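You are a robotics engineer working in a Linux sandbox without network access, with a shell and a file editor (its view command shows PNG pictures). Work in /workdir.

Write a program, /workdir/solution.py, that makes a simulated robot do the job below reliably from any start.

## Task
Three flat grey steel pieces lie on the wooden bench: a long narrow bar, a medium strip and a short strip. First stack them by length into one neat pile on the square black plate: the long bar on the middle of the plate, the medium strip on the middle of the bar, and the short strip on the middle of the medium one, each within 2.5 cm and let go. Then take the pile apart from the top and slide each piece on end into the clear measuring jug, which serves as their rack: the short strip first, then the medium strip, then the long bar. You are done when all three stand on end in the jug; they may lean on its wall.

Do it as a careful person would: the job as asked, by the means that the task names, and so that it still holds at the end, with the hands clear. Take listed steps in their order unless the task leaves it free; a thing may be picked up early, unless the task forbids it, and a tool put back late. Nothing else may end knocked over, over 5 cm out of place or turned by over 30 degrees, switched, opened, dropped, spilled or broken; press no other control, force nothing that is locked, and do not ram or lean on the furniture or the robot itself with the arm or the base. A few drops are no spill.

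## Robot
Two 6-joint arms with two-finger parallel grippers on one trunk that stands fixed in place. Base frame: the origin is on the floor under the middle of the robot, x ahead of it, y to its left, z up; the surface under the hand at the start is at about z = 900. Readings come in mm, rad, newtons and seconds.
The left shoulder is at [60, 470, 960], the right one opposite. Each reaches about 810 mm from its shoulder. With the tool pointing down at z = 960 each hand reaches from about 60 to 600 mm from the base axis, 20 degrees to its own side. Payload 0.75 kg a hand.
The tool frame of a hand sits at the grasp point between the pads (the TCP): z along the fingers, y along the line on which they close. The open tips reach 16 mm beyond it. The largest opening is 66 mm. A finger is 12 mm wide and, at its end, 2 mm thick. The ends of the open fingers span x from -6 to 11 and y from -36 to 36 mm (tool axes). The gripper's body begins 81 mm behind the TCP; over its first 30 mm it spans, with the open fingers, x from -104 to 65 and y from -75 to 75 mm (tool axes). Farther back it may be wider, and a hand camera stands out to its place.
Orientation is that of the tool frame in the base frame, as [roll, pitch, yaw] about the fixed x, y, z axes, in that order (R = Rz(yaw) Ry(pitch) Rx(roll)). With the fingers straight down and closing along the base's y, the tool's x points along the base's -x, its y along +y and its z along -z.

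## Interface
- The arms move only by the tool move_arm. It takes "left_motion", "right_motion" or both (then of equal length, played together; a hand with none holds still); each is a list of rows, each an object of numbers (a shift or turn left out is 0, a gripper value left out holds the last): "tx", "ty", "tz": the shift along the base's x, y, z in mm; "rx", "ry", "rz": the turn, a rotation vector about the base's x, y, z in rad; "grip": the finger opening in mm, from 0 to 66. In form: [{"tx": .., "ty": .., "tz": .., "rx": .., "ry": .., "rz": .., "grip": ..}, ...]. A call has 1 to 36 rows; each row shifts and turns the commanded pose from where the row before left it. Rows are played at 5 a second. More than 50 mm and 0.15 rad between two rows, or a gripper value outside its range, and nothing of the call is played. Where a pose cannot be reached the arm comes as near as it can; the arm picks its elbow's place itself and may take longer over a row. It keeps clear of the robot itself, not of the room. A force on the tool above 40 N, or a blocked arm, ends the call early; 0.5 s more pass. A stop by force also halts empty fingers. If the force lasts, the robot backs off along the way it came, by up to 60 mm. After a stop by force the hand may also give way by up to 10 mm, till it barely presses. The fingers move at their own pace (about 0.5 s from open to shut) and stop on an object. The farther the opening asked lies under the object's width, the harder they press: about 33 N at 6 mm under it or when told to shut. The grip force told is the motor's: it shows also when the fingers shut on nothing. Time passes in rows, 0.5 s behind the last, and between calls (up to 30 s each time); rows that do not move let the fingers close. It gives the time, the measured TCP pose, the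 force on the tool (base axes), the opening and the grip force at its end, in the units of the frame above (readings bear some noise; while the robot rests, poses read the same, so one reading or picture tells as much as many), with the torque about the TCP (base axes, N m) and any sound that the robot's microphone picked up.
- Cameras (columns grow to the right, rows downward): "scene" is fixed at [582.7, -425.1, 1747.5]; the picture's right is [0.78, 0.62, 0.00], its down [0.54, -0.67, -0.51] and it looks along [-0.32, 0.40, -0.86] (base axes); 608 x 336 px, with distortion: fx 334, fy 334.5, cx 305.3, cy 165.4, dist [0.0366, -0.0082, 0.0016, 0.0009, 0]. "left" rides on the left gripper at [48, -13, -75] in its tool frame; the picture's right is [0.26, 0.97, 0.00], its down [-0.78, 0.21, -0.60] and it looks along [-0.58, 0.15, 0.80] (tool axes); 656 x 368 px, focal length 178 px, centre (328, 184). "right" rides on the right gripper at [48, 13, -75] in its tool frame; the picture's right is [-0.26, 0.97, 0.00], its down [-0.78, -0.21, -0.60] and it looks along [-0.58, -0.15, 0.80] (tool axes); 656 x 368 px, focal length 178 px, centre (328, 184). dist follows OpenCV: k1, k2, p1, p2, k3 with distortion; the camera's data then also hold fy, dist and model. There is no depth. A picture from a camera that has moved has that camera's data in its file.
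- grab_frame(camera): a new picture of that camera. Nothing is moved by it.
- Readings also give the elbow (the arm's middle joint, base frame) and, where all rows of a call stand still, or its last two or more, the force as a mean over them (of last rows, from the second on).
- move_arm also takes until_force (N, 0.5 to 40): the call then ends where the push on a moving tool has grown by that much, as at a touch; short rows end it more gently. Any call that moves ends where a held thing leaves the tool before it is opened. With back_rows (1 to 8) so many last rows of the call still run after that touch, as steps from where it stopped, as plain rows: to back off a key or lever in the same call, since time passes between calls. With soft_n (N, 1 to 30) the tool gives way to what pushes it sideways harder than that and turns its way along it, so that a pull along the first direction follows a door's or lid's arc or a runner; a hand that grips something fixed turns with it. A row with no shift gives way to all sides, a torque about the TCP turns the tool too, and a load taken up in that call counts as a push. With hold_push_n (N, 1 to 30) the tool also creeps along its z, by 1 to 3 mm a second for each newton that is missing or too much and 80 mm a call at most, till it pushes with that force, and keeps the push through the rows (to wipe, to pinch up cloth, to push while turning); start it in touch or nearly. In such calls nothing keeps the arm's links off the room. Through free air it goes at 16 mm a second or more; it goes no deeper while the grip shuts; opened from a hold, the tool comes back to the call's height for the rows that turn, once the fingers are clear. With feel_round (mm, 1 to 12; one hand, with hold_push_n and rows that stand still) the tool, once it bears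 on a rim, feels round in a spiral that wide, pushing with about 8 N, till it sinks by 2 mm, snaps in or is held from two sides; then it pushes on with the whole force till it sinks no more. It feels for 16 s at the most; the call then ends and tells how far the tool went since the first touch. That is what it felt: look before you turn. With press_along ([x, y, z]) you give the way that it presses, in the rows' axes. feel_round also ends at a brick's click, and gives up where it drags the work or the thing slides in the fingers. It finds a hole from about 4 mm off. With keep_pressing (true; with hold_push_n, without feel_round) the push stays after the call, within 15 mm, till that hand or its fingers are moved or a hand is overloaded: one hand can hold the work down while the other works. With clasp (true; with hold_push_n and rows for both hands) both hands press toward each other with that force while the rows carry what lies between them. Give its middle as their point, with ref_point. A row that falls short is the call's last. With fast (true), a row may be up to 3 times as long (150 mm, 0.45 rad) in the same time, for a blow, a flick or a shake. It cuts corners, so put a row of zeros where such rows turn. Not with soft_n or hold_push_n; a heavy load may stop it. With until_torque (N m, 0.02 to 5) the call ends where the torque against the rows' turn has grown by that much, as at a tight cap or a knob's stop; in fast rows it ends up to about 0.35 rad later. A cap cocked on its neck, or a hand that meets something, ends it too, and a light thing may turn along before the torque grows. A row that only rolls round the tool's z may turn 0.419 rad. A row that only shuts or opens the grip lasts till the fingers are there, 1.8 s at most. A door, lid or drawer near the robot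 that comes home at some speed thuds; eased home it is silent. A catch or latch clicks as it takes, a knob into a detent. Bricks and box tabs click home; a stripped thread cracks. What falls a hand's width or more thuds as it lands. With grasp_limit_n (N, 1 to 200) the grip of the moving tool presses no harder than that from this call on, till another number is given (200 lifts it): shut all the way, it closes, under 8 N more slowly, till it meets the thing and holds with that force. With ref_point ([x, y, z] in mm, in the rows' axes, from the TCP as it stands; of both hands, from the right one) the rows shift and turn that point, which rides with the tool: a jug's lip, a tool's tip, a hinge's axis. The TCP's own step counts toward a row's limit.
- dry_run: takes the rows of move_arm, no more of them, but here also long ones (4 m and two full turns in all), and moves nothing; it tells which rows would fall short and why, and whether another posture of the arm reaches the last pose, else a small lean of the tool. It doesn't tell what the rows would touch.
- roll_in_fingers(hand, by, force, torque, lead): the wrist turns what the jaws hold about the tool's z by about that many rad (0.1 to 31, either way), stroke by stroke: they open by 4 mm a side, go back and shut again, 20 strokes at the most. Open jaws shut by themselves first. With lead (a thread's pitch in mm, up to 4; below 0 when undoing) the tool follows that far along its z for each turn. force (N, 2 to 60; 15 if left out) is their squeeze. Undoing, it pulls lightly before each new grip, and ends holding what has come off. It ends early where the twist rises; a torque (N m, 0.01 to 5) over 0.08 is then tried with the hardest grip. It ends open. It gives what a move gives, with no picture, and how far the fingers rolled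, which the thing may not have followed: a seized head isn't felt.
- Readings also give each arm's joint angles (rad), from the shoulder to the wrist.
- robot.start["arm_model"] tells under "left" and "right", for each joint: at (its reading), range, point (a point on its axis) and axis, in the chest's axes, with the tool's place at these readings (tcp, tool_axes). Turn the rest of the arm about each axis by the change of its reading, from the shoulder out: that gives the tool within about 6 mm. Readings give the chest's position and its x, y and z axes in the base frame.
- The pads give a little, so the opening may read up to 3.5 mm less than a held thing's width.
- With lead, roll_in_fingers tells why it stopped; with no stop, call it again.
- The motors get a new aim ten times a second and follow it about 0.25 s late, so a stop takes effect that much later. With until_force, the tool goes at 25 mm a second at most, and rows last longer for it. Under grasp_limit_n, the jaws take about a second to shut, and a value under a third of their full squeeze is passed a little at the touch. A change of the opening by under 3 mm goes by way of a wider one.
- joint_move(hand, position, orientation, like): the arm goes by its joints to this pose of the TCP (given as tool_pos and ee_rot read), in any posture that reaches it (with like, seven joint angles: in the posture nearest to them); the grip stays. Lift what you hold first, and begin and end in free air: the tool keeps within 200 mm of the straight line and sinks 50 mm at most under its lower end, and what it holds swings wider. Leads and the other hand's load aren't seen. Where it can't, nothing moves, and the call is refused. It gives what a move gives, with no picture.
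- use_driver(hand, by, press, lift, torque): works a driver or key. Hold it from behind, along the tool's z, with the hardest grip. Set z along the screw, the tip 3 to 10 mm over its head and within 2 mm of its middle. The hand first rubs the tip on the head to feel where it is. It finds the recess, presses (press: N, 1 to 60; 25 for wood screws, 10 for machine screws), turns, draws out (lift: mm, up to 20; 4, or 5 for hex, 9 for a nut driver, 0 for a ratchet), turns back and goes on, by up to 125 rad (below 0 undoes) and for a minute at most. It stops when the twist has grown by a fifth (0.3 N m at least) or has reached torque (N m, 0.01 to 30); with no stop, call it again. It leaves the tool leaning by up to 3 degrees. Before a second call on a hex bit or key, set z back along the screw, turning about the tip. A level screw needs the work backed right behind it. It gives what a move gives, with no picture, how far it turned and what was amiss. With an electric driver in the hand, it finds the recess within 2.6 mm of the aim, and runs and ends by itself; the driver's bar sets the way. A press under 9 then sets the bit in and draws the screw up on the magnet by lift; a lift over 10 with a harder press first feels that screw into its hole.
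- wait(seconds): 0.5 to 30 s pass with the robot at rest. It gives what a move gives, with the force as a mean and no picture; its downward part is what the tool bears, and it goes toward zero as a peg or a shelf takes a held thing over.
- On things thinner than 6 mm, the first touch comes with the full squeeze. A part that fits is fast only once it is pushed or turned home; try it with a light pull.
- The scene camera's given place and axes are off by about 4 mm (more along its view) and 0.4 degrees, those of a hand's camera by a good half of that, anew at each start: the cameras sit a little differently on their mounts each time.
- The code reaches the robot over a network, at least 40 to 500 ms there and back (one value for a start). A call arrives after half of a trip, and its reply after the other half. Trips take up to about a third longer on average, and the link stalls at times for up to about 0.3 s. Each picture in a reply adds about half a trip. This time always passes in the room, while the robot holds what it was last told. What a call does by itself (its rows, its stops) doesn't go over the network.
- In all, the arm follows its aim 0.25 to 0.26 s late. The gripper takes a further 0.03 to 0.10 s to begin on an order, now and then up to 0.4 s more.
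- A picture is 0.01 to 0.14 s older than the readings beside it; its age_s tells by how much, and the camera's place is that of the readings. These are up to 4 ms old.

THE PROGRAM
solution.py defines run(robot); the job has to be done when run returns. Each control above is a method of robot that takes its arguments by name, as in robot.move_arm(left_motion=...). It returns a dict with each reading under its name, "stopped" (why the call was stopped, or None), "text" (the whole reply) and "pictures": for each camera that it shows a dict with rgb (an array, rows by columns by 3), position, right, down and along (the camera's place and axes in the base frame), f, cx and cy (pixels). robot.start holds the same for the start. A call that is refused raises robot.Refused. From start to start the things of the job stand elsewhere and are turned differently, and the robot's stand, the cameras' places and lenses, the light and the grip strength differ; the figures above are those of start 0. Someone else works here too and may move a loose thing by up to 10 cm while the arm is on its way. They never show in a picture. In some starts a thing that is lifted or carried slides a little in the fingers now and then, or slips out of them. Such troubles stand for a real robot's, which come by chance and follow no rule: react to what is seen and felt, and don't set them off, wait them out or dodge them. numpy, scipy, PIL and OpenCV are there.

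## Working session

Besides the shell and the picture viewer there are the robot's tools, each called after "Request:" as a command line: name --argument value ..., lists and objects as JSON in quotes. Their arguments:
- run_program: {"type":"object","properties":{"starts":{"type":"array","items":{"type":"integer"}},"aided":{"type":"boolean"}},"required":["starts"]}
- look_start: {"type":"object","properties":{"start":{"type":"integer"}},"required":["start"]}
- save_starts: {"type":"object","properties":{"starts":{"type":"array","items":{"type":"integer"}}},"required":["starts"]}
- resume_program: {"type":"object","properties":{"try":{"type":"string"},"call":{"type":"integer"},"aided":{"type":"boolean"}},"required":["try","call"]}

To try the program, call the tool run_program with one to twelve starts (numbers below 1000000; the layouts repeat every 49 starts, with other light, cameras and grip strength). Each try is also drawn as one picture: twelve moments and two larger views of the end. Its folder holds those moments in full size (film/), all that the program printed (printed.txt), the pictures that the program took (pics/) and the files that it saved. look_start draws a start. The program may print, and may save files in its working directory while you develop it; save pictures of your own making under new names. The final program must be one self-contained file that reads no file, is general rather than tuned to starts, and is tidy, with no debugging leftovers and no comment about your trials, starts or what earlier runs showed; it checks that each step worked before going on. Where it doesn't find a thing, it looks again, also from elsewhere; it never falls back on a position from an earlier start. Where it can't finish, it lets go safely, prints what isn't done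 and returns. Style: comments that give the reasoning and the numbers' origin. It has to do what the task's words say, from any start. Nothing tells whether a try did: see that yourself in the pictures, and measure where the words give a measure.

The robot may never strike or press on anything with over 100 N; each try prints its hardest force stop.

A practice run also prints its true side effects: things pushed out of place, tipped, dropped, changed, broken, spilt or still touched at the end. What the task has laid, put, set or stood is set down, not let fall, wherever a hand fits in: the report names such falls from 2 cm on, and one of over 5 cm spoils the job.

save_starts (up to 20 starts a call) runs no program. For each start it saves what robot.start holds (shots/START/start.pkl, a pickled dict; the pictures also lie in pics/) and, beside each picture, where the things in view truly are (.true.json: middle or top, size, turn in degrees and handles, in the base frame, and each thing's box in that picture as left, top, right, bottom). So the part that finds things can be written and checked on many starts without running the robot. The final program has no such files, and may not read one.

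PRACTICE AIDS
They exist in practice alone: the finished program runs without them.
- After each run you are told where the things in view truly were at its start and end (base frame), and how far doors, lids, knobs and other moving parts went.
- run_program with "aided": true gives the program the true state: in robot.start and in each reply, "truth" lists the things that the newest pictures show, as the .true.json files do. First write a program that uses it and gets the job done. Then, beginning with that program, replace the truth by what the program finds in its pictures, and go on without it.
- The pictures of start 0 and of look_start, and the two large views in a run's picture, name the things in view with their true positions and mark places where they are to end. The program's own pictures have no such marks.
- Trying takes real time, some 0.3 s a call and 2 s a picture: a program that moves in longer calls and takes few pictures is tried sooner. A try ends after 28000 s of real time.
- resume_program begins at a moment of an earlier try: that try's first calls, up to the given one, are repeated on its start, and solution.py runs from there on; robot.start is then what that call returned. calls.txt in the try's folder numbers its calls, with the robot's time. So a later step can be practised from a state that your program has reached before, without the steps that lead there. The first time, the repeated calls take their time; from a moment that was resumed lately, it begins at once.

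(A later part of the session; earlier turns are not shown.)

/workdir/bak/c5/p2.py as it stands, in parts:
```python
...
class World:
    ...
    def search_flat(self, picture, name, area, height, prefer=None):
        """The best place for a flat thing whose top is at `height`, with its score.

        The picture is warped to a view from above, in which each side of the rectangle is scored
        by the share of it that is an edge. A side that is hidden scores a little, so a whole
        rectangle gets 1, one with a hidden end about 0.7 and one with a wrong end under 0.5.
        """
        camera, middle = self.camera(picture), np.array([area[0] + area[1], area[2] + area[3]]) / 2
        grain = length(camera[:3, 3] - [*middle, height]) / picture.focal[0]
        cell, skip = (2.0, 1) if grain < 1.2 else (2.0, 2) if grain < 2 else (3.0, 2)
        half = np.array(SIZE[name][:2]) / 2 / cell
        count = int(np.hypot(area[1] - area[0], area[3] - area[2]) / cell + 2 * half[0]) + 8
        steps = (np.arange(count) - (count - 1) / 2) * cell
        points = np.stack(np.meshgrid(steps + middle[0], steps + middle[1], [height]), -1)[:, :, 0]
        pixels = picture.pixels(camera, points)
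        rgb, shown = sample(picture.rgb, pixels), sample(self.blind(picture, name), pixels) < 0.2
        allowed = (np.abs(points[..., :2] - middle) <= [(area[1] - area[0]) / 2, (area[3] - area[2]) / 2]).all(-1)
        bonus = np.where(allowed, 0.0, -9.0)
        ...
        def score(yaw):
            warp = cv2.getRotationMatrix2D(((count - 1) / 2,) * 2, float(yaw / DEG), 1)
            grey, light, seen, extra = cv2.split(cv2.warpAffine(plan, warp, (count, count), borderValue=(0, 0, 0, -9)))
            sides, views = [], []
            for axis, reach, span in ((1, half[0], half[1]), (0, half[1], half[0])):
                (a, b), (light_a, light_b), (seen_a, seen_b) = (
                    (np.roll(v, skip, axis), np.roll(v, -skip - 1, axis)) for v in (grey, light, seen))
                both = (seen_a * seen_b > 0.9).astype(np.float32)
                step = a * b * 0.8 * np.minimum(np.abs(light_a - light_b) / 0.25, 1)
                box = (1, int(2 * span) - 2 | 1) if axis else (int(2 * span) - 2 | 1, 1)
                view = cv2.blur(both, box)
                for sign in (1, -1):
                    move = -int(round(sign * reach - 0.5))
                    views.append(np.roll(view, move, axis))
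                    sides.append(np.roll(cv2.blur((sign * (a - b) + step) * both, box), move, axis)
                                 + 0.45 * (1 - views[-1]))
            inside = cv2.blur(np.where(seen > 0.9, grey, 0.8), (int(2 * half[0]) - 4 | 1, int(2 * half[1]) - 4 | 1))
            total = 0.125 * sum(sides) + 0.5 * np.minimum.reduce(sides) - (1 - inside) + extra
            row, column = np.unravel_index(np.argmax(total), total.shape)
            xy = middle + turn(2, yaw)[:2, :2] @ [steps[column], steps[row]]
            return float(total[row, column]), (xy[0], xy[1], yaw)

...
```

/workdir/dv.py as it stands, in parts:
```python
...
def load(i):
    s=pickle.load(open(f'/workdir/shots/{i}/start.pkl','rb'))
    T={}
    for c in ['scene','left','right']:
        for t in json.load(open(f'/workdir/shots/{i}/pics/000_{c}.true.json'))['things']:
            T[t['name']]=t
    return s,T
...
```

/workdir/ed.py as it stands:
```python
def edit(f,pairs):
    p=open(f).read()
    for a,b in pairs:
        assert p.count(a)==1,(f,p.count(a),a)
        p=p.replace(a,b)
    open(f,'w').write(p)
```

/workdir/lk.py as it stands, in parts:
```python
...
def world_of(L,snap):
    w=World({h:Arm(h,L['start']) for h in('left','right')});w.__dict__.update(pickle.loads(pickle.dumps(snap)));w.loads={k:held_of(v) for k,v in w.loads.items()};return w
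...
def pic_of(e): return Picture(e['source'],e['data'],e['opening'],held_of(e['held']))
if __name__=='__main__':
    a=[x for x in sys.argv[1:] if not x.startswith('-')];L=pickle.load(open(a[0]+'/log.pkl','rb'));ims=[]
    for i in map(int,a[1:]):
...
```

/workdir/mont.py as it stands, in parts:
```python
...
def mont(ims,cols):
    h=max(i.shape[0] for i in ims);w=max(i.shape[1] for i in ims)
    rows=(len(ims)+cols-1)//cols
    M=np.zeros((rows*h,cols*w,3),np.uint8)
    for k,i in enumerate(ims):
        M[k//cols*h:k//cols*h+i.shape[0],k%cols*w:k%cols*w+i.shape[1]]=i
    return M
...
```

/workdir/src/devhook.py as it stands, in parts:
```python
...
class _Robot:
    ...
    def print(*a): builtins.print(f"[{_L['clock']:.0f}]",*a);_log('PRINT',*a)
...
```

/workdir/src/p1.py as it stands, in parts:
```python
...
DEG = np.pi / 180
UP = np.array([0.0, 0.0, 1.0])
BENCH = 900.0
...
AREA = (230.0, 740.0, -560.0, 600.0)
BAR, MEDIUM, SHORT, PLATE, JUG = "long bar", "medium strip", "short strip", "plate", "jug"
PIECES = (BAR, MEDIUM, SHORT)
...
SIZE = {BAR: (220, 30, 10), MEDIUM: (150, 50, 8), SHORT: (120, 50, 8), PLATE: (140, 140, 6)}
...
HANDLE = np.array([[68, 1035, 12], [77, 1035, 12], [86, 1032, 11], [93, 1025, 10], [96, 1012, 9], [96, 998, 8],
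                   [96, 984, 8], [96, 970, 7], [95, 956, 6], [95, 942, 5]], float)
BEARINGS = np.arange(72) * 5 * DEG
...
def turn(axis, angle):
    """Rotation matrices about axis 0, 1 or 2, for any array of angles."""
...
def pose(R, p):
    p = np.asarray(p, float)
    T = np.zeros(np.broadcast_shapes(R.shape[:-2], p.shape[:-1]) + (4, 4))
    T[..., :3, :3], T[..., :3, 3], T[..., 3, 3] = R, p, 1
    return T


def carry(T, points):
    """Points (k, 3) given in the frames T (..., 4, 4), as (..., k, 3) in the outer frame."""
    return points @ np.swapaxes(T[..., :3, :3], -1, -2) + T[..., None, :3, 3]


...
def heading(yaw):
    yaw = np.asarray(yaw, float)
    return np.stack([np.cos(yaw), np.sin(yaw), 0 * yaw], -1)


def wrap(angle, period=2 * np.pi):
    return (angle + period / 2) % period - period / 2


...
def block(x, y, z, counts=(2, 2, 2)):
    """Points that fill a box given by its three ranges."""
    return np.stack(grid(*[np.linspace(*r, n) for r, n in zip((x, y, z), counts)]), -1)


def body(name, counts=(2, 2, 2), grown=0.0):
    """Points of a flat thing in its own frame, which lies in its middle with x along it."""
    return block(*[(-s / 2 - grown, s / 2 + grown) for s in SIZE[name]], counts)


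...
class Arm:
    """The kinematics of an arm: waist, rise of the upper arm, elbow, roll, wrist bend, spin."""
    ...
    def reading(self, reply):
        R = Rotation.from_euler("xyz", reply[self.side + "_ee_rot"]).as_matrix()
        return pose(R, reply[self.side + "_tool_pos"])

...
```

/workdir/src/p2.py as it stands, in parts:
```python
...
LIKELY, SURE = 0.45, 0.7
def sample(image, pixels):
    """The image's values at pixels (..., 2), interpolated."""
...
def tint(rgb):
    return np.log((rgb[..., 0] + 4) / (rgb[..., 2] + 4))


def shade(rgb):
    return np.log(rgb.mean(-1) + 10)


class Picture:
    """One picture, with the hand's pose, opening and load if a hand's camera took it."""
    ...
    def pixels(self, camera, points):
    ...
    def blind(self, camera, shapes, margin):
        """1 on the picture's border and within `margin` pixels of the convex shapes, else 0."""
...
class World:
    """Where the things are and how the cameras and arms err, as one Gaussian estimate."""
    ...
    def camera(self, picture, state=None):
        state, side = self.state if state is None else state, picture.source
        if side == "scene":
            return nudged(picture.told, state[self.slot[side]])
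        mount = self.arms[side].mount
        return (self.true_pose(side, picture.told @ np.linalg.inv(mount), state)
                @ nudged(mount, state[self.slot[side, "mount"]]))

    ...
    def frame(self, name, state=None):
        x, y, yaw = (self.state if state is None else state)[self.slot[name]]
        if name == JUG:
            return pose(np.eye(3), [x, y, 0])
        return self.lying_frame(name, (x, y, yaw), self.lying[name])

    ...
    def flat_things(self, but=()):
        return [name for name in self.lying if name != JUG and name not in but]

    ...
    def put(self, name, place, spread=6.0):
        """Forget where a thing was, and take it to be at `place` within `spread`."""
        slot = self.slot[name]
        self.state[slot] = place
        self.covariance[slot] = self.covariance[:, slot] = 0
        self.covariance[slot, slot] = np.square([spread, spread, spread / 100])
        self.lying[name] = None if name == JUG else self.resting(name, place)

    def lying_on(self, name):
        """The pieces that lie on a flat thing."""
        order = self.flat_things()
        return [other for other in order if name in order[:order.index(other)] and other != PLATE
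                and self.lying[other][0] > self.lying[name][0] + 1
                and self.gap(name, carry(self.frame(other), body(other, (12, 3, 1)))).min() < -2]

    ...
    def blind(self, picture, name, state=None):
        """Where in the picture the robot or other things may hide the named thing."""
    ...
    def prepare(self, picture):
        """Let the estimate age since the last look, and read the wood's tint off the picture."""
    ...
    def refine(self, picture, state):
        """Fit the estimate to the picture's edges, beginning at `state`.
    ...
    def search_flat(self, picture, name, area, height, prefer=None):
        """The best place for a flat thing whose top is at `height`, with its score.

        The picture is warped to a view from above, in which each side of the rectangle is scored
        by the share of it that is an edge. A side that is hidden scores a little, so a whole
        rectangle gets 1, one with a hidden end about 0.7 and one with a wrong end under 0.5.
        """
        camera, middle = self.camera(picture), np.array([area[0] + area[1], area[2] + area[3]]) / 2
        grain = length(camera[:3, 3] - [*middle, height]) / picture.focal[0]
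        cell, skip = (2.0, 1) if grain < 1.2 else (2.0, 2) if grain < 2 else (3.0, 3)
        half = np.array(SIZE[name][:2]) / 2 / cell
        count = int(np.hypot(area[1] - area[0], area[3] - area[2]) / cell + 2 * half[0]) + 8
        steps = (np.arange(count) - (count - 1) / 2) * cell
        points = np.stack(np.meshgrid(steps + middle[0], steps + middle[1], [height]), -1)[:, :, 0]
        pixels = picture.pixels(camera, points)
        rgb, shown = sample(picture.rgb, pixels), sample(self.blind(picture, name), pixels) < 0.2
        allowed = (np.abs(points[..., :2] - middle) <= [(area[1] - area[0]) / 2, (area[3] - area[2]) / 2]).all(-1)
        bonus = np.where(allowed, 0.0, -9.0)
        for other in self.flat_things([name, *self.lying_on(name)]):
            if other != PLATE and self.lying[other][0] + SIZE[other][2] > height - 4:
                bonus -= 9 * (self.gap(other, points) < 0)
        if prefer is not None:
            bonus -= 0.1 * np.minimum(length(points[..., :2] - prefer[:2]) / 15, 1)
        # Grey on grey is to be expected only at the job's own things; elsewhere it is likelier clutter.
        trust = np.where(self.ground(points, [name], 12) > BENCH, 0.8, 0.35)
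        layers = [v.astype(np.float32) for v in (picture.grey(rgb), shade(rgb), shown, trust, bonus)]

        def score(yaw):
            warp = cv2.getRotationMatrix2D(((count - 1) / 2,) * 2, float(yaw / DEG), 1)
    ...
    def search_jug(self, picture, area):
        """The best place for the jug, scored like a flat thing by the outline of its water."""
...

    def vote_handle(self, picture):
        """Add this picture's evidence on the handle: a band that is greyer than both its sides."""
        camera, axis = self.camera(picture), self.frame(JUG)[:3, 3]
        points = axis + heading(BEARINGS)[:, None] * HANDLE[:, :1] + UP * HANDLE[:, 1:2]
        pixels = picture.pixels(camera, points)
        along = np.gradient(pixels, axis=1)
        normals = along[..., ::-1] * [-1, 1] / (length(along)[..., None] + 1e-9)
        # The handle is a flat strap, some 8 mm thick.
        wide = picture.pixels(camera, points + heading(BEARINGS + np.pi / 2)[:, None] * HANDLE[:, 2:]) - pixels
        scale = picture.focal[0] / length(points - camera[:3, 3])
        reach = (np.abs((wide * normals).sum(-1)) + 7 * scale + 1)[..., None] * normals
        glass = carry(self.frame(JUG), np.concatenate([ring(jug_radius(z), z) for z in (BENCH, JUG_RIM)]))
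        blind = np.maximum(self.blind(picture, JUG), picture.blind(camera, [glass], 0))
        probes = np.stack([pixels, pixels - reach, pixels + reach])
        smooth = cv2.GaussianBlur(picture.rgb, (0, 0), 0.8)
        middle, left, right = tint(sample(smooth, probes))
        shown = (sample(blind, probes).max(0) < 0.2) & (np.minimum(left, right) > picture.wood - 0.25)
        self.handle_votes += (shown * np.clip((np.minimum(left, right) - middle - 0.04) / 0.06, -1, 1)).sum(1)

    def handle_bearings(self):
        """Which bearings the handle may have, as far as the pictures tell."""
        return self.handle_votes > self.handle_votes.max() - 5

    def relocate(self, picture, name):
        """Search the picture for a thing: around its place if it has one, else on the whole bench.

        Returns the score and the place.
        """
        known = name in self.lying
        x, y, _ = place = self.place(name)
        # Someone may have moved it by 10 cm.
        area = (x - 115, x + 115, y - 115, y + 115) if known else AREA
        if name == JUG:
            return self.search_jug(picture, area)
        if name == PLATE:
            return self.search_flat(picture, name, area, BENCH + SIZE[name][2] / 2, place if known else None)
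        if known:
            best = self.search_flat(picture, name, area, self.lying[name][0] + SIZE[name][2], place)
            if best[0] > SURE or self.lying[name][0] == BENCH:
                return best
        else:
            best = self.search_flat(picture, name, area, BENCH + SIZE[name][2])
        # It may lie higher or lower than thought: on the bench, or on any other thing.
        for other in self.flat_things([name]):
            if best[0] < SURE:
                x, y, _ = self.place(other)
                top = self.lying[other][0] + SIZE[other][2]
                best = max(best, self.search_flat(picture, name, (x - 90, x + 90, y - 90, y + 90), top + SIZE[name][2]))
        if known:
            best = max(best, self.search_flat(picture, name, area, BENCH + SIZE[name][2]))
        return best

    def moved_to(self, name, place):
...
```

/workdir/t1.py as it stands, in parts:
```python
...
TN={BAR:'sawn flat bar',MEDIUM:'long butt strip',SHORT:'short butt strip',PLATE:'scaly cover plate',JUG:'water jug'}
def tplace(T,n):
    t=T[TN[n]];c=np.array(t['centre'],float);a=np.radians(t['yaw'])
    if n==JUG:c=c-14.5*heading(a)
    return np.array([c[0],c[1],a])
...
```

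View /workdir/dev/a.png

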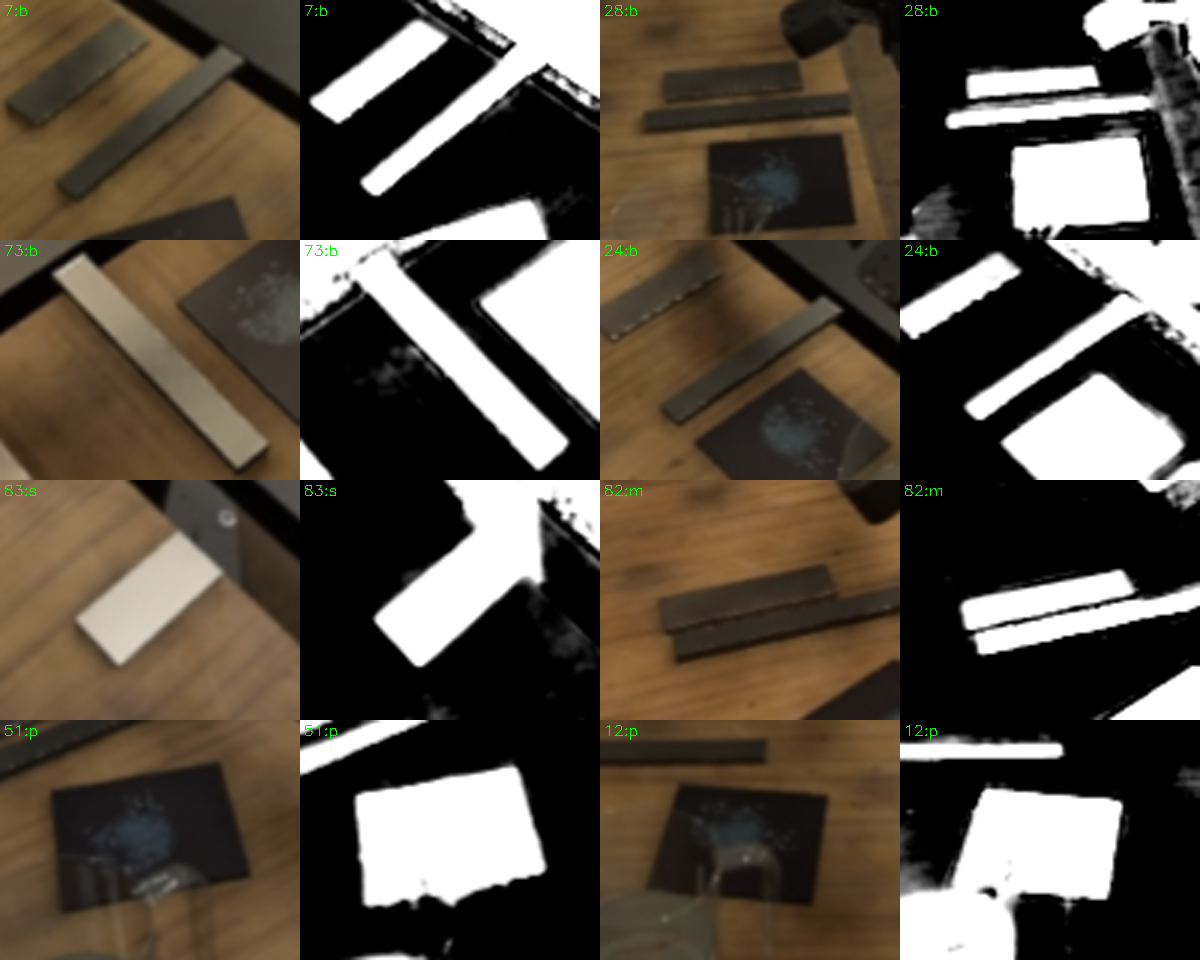

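```bash
cd /workdir; export OMP_NUM_THREADS=1; cp bak/c5/p2.py src/p2.py; python - <<'E'
exec(open('t1.py').read().split("if __name__")[0])
A={n:[] for n in (PLATE,)+PIECES}
for i in range(98):
    s,T=load(i);w=World({h:Arm(h,s) for h in('left','right')});w.readings={h:a.reading(s) for h,a in w.arms.items()}
    for c in ('scene','left','right'):
      pic=Picture(c,s['pictures'][c]);w.prepare(pic);cam=w.camera(pic);bl=w.blind(pic,None)
      for n in A:
        if TN[n] not in T or (c!='scene' and n==BAR): continue
        P=tplace(T,n);F=pose(turn(2,P[2]),[P[0],P[1],905])
        if sample(bl,pic.pixels(cam,carry(F,body(n,(8,4,1),10)))).mean()>.01: continue
        pts=body(n,(8,3,1),-12)*[1,1,0] if n!=PLATE else block((-25,25),(-25,25),(0,0),(7,7,1))
        A[n].append((c=='scene',np.median(pic.wood-tint(sample(pic.rgb,pic.pixels(cam,carry(F,pts)))))))
np.set_printoptions(precision=2)
for n in A:
    for sc in(True,False):
        v=[b for a,b in A[n] if a==sc]
        if v: print(n,sc,len(v),np.percentile(v,[0,5,50,95,100]))
E
```

```text
plate True 71 [0.59 0.63 0.72 0.81 0.82]
long bar True 78 [-0.05  0.01  0.47  0.54  0.55]
medium strip True 80 [0.15 0.32 0.41 0.5  0.55]
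medium strip False 7 [0.16 0.23 0.4  0.46 0.47]
short strip True 94 [0.36 0.41 0.5  0.56 0.64]
short strip False 1 [0.39 0.39 0.39 0.39 0.39]
```

```bash
cd /workdir; export OMP_NUM_THREADS=1; cat > e6.py <<'E'
from ed import edit
edit('src/p2.py',[
("else (3.0, 2)","else (3.0, 3)"),
("""        bonus = np.where(allowed, 0.0, -9.0)
        for other in self.flat_things([name, *self.lying_on(name)]):
            if other != PLATE and self.lying[other][0] + SIZE[other][2] > height - 4:
""","""        # Toward the bench's edges and its back, a grey rectangle is likelier to be part of something else.
        remote = np.maximum(np.abs(points[..., 0] - 480) - 190, np.abs(points[..., 1]) - 450)
        bonus = np.where(allowed, -0.15 * np.clip(remote / 40, 0, 1), -9.0)
        for other in self.flat_things([name, *self.lying_on(name)]):
            if name != PLATE and self.lying[other][0] + SIZE[other][2] > height - SIZE[name][2] + 3:
"""),
("""            inside = cv2.blur(np.where(seen > 0.9, grey, 0.8), (int(2 * half[0]) - 4 | 1, int(2 * half[1]) - 4 | 1))
""","""            inside = cv2.blur(np.where(seen > 0.9, grey, 0.8), [int(2 * h) - 2 * skip | 1 for h in half])
"""),
("""        if known:
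            best = self.search_flat(picture, name, area, self.lying[name][0] + SIZE[name][2], place)
            if best[0] > SURE or self.lying[name][0] == BENCH:
                return best
        else:
            best = self.search_flat(picture, name, area, BENCH + SIZE[name][2])
        # It may lie higher or lower than thought: on the bench, or on any other thing.
        for other in self.flat_things([name]):
            if best[0] < SURE:
                x, y, _ = self.place(other)
                top = self.lying[other][0] + SIZE[other][2]
                best = max(best, self.search_flat(picture, name, (x - 90, x + 90, y - 90, y + 90), top + SIZE[name][2]))
        if known:
            best = max(best, self.search_flat(picture, name, area, BENCH + SIZE[name][2]))
        return best
""","""        tops = {other: self.lying[other][0] + SIZE[other][2] for other in self.flat_things([name])}
        if known:  # it may have been pushed off what it lay on
            level = self.lying[name][0]
            searches = [(area, level)] + [(area, top) for top in (BENCH, *tops.values()) if top < level - 2]
        else:  # one that has been in a hand may have fallen onto another
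            searches = [(area, BENCH)] + [(around(self.place(other), 90), top)
                                          for other, top in tops.items() if place.any()]
        best = (-np.inf,)
        for area, level in searches:
            if best[0] < SURE:
                best = max(best, self.search_flat(picture, name, area, level + SIZE[name][2], place if known else None))
        return best
"""),
("""        known = name in self.lying
        x, y, _ = place = self.place(name)
        # Someone may have moved it by 10 cm.
        area = (x - 115, x + 115, y - 115, y + 115) if known else AREA
""","""        def around(place, reach):
            return place[0] - reach, place[0] + reach, place[1] - reach, place[1] + reach

        known, place = name in self.lying, self.place(name)
        area = around(place, 115) if known else AREA  # someone may have moved it by 10 cm
"""),
])
E
python e6.py
(python t12.py 0 > o1.txt &  python t12.py 1 > o2.txt; wait); cat o1.txt o2.txt
```

```text
plate 37 [(0.88, 62), (0.9, 12), (0.92, 32), (0.93, 86), (0.94, 78), (0.95, 6)] | false [(1.0, 36, (404, -172)), (0.99, 90, (548, -201)), (0.99, 54, (397, -15)), (0.98, 84, (470, -23)), (0.98, 30, (508, 51))]
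long bar 41 [(0.62, 28), (0.83, 72), (0.87, 66), (0.87, 70), (0.88, 24), (0.89, 12)] | false [(0.74, 60, (357, -57)), (0.66, 6, (445, 114)), (0.62, 90, (360, -410)), (0.62, 48, (237, 224)), (0.61, 54, (704, 520))]
medium strip 37 [(0.78, 66), (0.8, 82), (0.83, 40), (0.86, 78), (0.87, 72), (0.9, 94)] | false [(0.69, 84, (364, 577)), (0.67, 54, (714, 546)), (0.65, 60, (735, -84)), (0.65, 0, (719, 492)), (0.59, 90, (337, -405))]
short strip 46 [(0.86, 54), (0.89, 44), (0.89, 50), (0.91, 4), (0.91, 64), (0.94, 84)] | false [(0.7, 84, (359, 569)), (0.69, 36, (436, 28)), (0.68, 96, (261, 296)), (0.66, 60, (356, 50)), (0.66, 48, (462, 106))]
plate 34 [(0.91, 19), (0.91, 95), (0.92, 27), (0.92, 79), (0.93, 17), (0.93, 31)] | false [(0.98, 51, (429, -35)), (0.97, 93, (460, 124)), (0.97, 57, (473, -66)), (0.97, 9, (448, -94)), (0.96, 81, (511, -126))]
long bar 37 [(0.85, 17), (0.86, 7), (0.88, 59), (0.88, 79), (0.89, 73), (0.9, 39)] | false [(0.66, 3, (232, 401)), (0.61, 93, (714, -39)), (0.61, 51, (740, -28)), (0.6, 87, (231, -266)), (0.6, 33, (736, -26))]
medium strip 43 [(0.75, 33), (0.83, 17), (0.85, 15), (0.86, 79), (0.88, 59), (0.91, 45)] | false [(0.81, 33, (290, 330)), (0.75, 3, (724, 430)), (0.67, 21, (710, 382)), (0.66, 27, (734, -74)), (0.64, 93, (720, 8))]
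short strip 48 [(0.87, 83), (0.88, 93), (0.9, 1), (0.92, 33), (0.92, 53), (0.97, 65)] | false [(0.7, 93, (362, 308)), (0.67, 39, (515, 104)), (0.66, 21, (304, 598)), (0.65, 51, (726, 23)), (0.65, 33, (731, 20))]
```

```bash
cd /workdir; export OMP_NUM_THREADS=1; cat > t14.py <<'E'
import sys
exec(open('lk.py').read().split("if __name__=='__main__':\n    a=")[0])
L=pickle.load(open(sys.argv[1]+'/log.pkl','rb'));ims=[]
for i in map(int,sys.argv[2:]):
    e=L['looks'][i];pic=pic_of(e);w=world_of(L,e['after']);w0=world_of(L,e['before']);w0.prepare(pic);cam=w.camera(pic)
    yaw=tplace(L['looks'][0]['T'],JUG)[2];d=w.handle_votes-w0.handle_votes;k=int(round(yaw/BEARINGS[1]))
    print(i,np.roll(d,-k+8)[:17])
    P=w.frame(JUG)[:3,3]+heading(yaw)*HANDLE[:,:1]+UP*HANDLE[:,1:2];px=pic.pixels(cam,P);c=pic.pixels(cam,w.frame(JUG)[:3,3]+UP*980+heading(yaw)*40)
    S=2 if pic.source!='scene' else 4
    im=cv2.resize(pic.rgb[:,:,::-1].clip(0,255).astype(np.uint8),None,fx=S,fy=S,interpolation=cv2.INTER_CUBIC)
    for p in px: cv2.circle(im,tuple(((p+.5)*S).astype(int)),1,(0,0,255),-1)
    m=cv2.getRectSubPix(im,(400,360),tuple(c*S));cv2.putText(m,str(i),(3,15),0,.5,(0,255,0));ims.append(m)
print(np.roll(w.handle_votes,-k+8)[:17])
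cv2.imwrite('dev/a.png',mont(ims,3))
E
python t14.py runs/013_start0 0 3 5 6 7 8; cut -c1-260 runs/013_start13/log.txt | sed 's/np.float64//' | grep -n -B12 -A8 PRINT | head -50
```

```text
0 [ 0.5 -0.3 -3.3 -3.5 -3.4 -4.3 -6.3 -1.3 -1.1 -5.5 -5.1 -5.3 -5.6 -4.7 -3.1 -2.3 -2.7]
3 [-1.6 -2.  -1.1 -2.  -2.  -2.   0.   0.   0.   0.   0.   0.   0.   0.   0.   0.   0. ]
5 [-4.3 -6.2 -6.  -5.9 -7.  -7.1 -4.9 -4.5 -2.8 -0.8 -1.6  0.   0.   0.   0.   0.   0. ]
6 [0. 0. 0. 0. 0. 0. 0. 0. 0. 0. 0. 0. 0. 0. 0. 0. 0.]
7 [-3.  -2.5 -3.  -3.  -3.   0.6  3.   3.   2.   1.   0.6 -1.9 -1.  -1.  -2.  -2.  -1. ]
8 [-1.9 -0.4 -4.1 -4.5 -3.5 -4.2 -2.9 -1.3  0.   0.   0.   0.   0.   0.   0.   0.   0. ]
[-10.3 -11.4 -17.5 -19.  -18.8 -17.1 -11.1  -4.1  -1.8  -5.3  -6.   -7.3  -6.6  -5.7  -5.1  -4.3  -3.7]
42-[ 96   131]   look#13 scene cam [-0.1  0.1 -0.1] conf jug,lon,pla,sho  seen lon,pla pla[-2.7 -0.7 -0.3] sho[-2.3  1.1 -0.2] jug[-1.8  0.5  0. ] lon[-3.4 -0.3  0.1] H1 0.1s
43-[104   140]   lower -> 1.2 off [ 1.  -0.2  1.4] el 51 held err [-6.5  1.6  1.4] tilt 0 z [916.0, 924.0]
44-[104   140] let_go  right
45-[105   142]   grip (66,) -> 65.8
46-[108   146]   grip (66.0,) -> 65.8
47-[109   146]   look#14 right cam [-1.8  2.  -0.8] conf f,med  seen med pla[-3.9  0.2 -0.3] sho[-3.4  2.  -0.2] jug[-2.9  1.4  0. ] lon[-4.4  0.5  0.1] med[-4.2 -0.3 -0.3] H1 0.2s
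48-[109   146]   relay? short strip ['72.17', 'left', '0.00', '[ 320.  -160.     2.1]']
49-[109   146] pick  left short strip 0.00 
50-[112   156]   travel right [ 300. -560. 1180.] yt[-0. 20.] off [-0.6  0.2 -1.1] room 602 el 83
51-[115   161]   travel left [412. 255. 949.] yt[-0. 45.] off [-0.3 -1.  -0.4] room 39 el 114
52-[116   161]   look#15 left cam [-0.7  0.9 -1.7] conf f sho=0.51/53 seen  pla[-3.8  0.2 -0.3] sho[-22.2 -52.1  -9.2] jug[-2.8  1.4  0. ] lon[-4.4  0.5  0. ] med[-4.1 -0.3 -0.3] H1 0.5s
53-[117   161]   look#16 scene cam [-0.1 -0.2 -0.2] conf jug,lon,med,pla sho=0.65/57 seen  pla[-3.6  0.  -0.3] sho[-21.9 -52.3  -9.2] jug[-2.6  1.2  0. ] lon[-4.2  0.4  0. ] med[-4.4  0.1 -0.3] H1 0.3s
54:[117   161] PRINT Trying again: the short strip does not lie as it did.
55-[117   161] free_hands 
56-[118   164]   grip (66.0,) -> 65.9
57-[119   164]   grip (66.0,) -> 65.8
58-[119   164] take_stock 
59-[122   170]   travel left [ 300.  560. 1180.] yt[-0. 20.] off [-1.   0.9 -0.5] room 392 el 84
60-[123   170]   look#17 scene cam [-0.2 -0.  -0.1] conf jug,lon,med,pla,sho sho=0.88/56 seen jug,lon,med,pla,sho pla[-3.6  0.  -0.3] jug[-2.7  1.2  0. ] lon[-4.2  0.4  0. ] med[-4.5  0.1 -0.3] sho[-2.8  1.4  0.2] H2 0.5s
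61-[123   170]   relay? short strip ['49.49', 'left', '0.00', '[470.  320.    0.5]']
62-[123   170] pick  left short strip 0.00 
--
128-[307   380] stand_up  left 0.70
129-[312   385]   gauge#35 ok tilt 55 swing 40->49.0 ahead 54->56.8 above -4.8 true hang 6 err [-2.8 -0.4  4.6]
130-[313   387]   grip (0,) -> 29.8 held err [-3.9 -0.5  5.3] tilt 84 z [927.0, 1147.0]
131-[313   387] slide_in  left -0.74
132-[317   394]   travel left [ 438.  125. 1254.] yt[-42.  49.] off [-0.1  0.6  0.9] room 31 el 46 held err [-2.1 -0.6  5.9] tilt 90 z [1070.0, 1290.0]
133-[318   394]   look#36 scene cam [-0.1  0.1 -0.1] conf jug,pla  seen jug pla[-3.4  0.  -0.2] jug[-5.8  3.6  0. ] H2 0.1s
134-[319   394]   gauge#37 ok tilt 49 swing 49->48.9 ahead 57->57.0 above -5.0 true hang 0 err [-1.2 -0.3  5. ]
135-[338   412]   lower -> 23.3 off [-2.1  2.  24.1] el 70 held err [ 2.7 -5.8  4.4] tilt 104 z [925.0, 1141.0]
136-[338   412] leave_jug  left 
137-[339   413]   grip (50,) -> 49.7
138-[343   418]   grip (66.0,) -> 65.6
139-[346   425]   travel left [ 300.  560. 1180.] yt[-0. 20.] off [0.3 0.1 1.6] room 367 el 84
140:[346   425] PRINT Done: the pile was built, and all three pieces stand in the jug.
```

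View /workdir/dev/a.png

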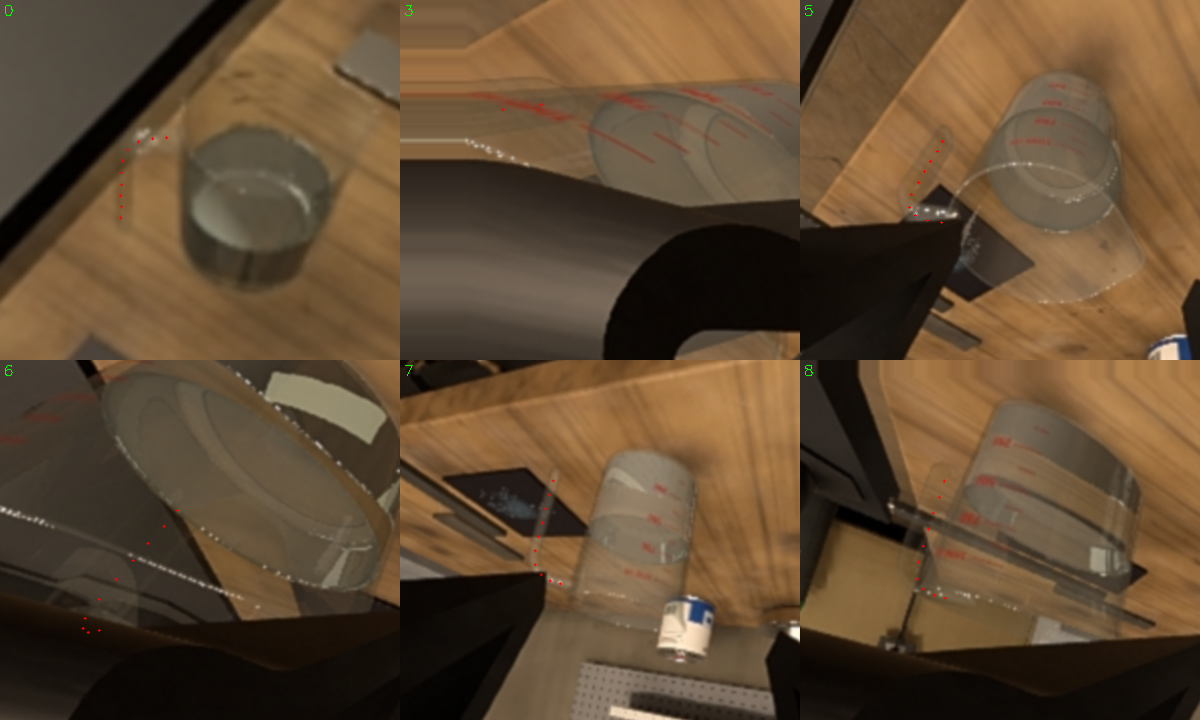

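```bash
cd /workdir; export OMP_NUM_THREADS=1; cat > t15.py <<'E'
import sys,glob
src=open('lk.py').read().split("if __name__=='__main__':\n    a=")[0];exec(src)
import inspect
code=open('src/p2.py').read();a=code.index('    def vote_handle');b=code.index('    def handle_bearings')
f=code[a:b].replace('self.handle_votes += ','return shown, np.minimum(left,right)-middle, shade(sample(smooth,probes)) #')
import textwrap;exec(textwrap.dedent(f))
D=[]
for r in sorted(glob.glob('runs/013*')):
    L=pickle.load(open(r+'/log.pkl','rb'))
    for e in L['looks'][:40]:
        if e['kind']!='study':continue
        w=world_of(L,e['after']);w0=world_of(L,e['before'])
        if np.all(w.handle_votes==w0.handle_votes) or TN[JUG] not in e['T']: continue
        pic=pic_of(e);w0.prepare(pic);D.append((r,pic.source,tplace(e['T'],JUG)[2],*vote_handle(w,pic)))
for i in range(98):
    s,T=load(i);w=World({h:Arm(h,s) for h in('left','right')});w.readings={h:a.reading(s) for h,a in w.arms.items()}
    pic=Picture('scene',s['pictures']['scene']);w.prepare(pic);P=tplace(T,JUG)
    sc,pl=w.search_jug(pic,(P[0]-25,P[0]+25,P[1]-25,P[1]+25))
    if sc>.55:
        w.put(JUG,pl,10);w.refine(pic,w.state);D.append((i,'scene',P[2],*vote_handle(w,pic)))
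pickle.dump(D,open('dev/handle.pkl','wb'))
bins=np.array([-1,-.06,-.03,-.015,0,.01,.02,.03,.045,.06,.09,1])
np.set_printoptions(precision=2)
for sc in (True,False):
    t=[];f=[]
    for r,s,y,sh,d,_ in D:
        if (s=='scene')!=sc: continue
        off=np.abs(wrap(BEARINGS-y));k=off.argmin();t+=list(d[k][sh[k]]);m=off>20*DEG;f+=list(d[m][sh[m]])
    ht=np.histogram(t,bins)[0]/len(t);hf=np.histogram(f,bins)[0]/len(f);print(sc,len(t));print(ht);print(hf);print(np.log((ht+.003)/(hf+.003)))
E
python t15.py
```

```text
True 666
[0.06 0.1  0.09 0.09 0.04 0.05 0.04 0.05 0.03 0.07 0.38]
[0.15 0.2  0.2  0.23 0.1  0.06 0.03 0.02 0.01 0.01 0.01]
[-0.79 -0.67 -0.82 -0.95 -0.82 -0.17  0.28  0.79  1.27  2.18  3.57]
False 54
[0.   0.04 0.17 0.07 0.04 0.04 0.04 0.09 0.04 0.09 0.39]
[0.2  0.21 0.16 0.17 0.09 0.06 0.03 0.03 0.01 0.02 0.01]
[-4.22 -1.68  0.03 -0.82 -0.85 -0.5   0.18  1.17  0.86  1.66  3.29]
```

```bash
cd /workdir; export OMP_NUM_THREADS=1; python - <<'E'
import pickle,numpy as np
D=pickle.load(open('dev/handle.pkl','rb'));B=np.arange(72)*5*np.pi/180
def wrap(a):return (a+np.pi)%(2*np.pi)-np.pi
for nm,f,th in (('old',lambda d:np.clip((d-.04)/.06,-1,1),5),('a',lambda d:np.clip((d-.02)/.04,-.5,1.5),5),('a4',lambda d:np.clip((d-.02)/.04,-.5,1.5),4),('b',lambda d:np.clip((d-.02)/.03,-.6,2),6),('c',lambda d:np.clip((d-.015)/.04,-.5,1.2),4)):
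    miss=[];sz=[];runs={}
    for r,s,y,sh,d,_ in D:
        v=(sh*f(d)).sum(1)
        if isinstance(r,str):
            V=runs.setdefault(r,[np.zeros(72),[]]);V[0]+=v;m=V[0]>V[0].max()-th;V[1].append(f"{m.sum()}{'!' if np.abs(wrap(B[m]-y)).min()>.1 else ''}");continue
        m=v>v.max()-th;sz.append(m.sum())
        if np.abs(wrap(B[m]-y)).min()>.1: miss.append((r,int(np.abs(wrap(B[m]-y)).min()*57.3),int(m.sum())))
    print(nm,len(sz),'<=8:',np.mean(np.array(sz)<=8).round(2),'miss',miss)
    for r in runs: print('   ',r[-8:],' '.join(runs[r][1][:14]))
E
```

```text
old 92 <=8: 0.24 miss [(14, 40, 13), (58, 25, 28), (78, 8, 49)]
    3_start0 49 43 30 28 23 22 16 16 16 16 16 15 12 12
    _start13 24 1 1 1 2 2 2 2 2
    _start17 48 28 21 16 14 10 6 1 3 2 1 1 1 1
    3_start5 43 39 24 11 11 5 4 9 8 10 10 10 6! 5!
a 92 <=8: 0.36 miss []
    3_start0 33 23 25 25 2 3 2 2 2 2 2 2 2 2
    _start13 28 1 1 1 2 2 2 2 3
    _start17 33 3 2 2 2 2 2 1 2 1 1 1 1 1
    3_start5 59 49 30 4 4 4 4 4 4 5 5 5 12 11
a4 92 <=8: 0.45 miss [(58, 25, 25)]
    3_start0 15 10 19 19 2 2 2 2 2 2 2 2 2 2
    _start13 18 1 1 1 2 2 2 2 2
    _start17 8 2 1 2 2 1 1 1 1 1 1 1 1 1
    3_start5 52 44 14 3 3 3 3 4 4 4 4 4 10 7
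b 92 <=8: 0.41 miss [(58, 10, 30)]
    3_start0 17 12 22 22 2 2 2 2 2 2 2 2 2 2
    _start13 25 1 1 1 2 2 2 2 3
    _start17 11 2 2 2 2 2 2 1 2 1 1 1 1 1
    3_start5 58 48 20 4 4 4 4 4 4 5 5 5 10 8
c 92 <=8: 0.36 miss [(58, 10, 30)]
    3_start0 38 28 29 29 3 4 2 2 2 2 2 2 2 2
    _start13 28 1 1 2 2 3 3 3 3
    _start17 35 5 4 2 2 2 2 1 1 1 1 1 1 1
    3_start5 57 46 29 4 4 4 4 4 4 10 10 10 12 10
```

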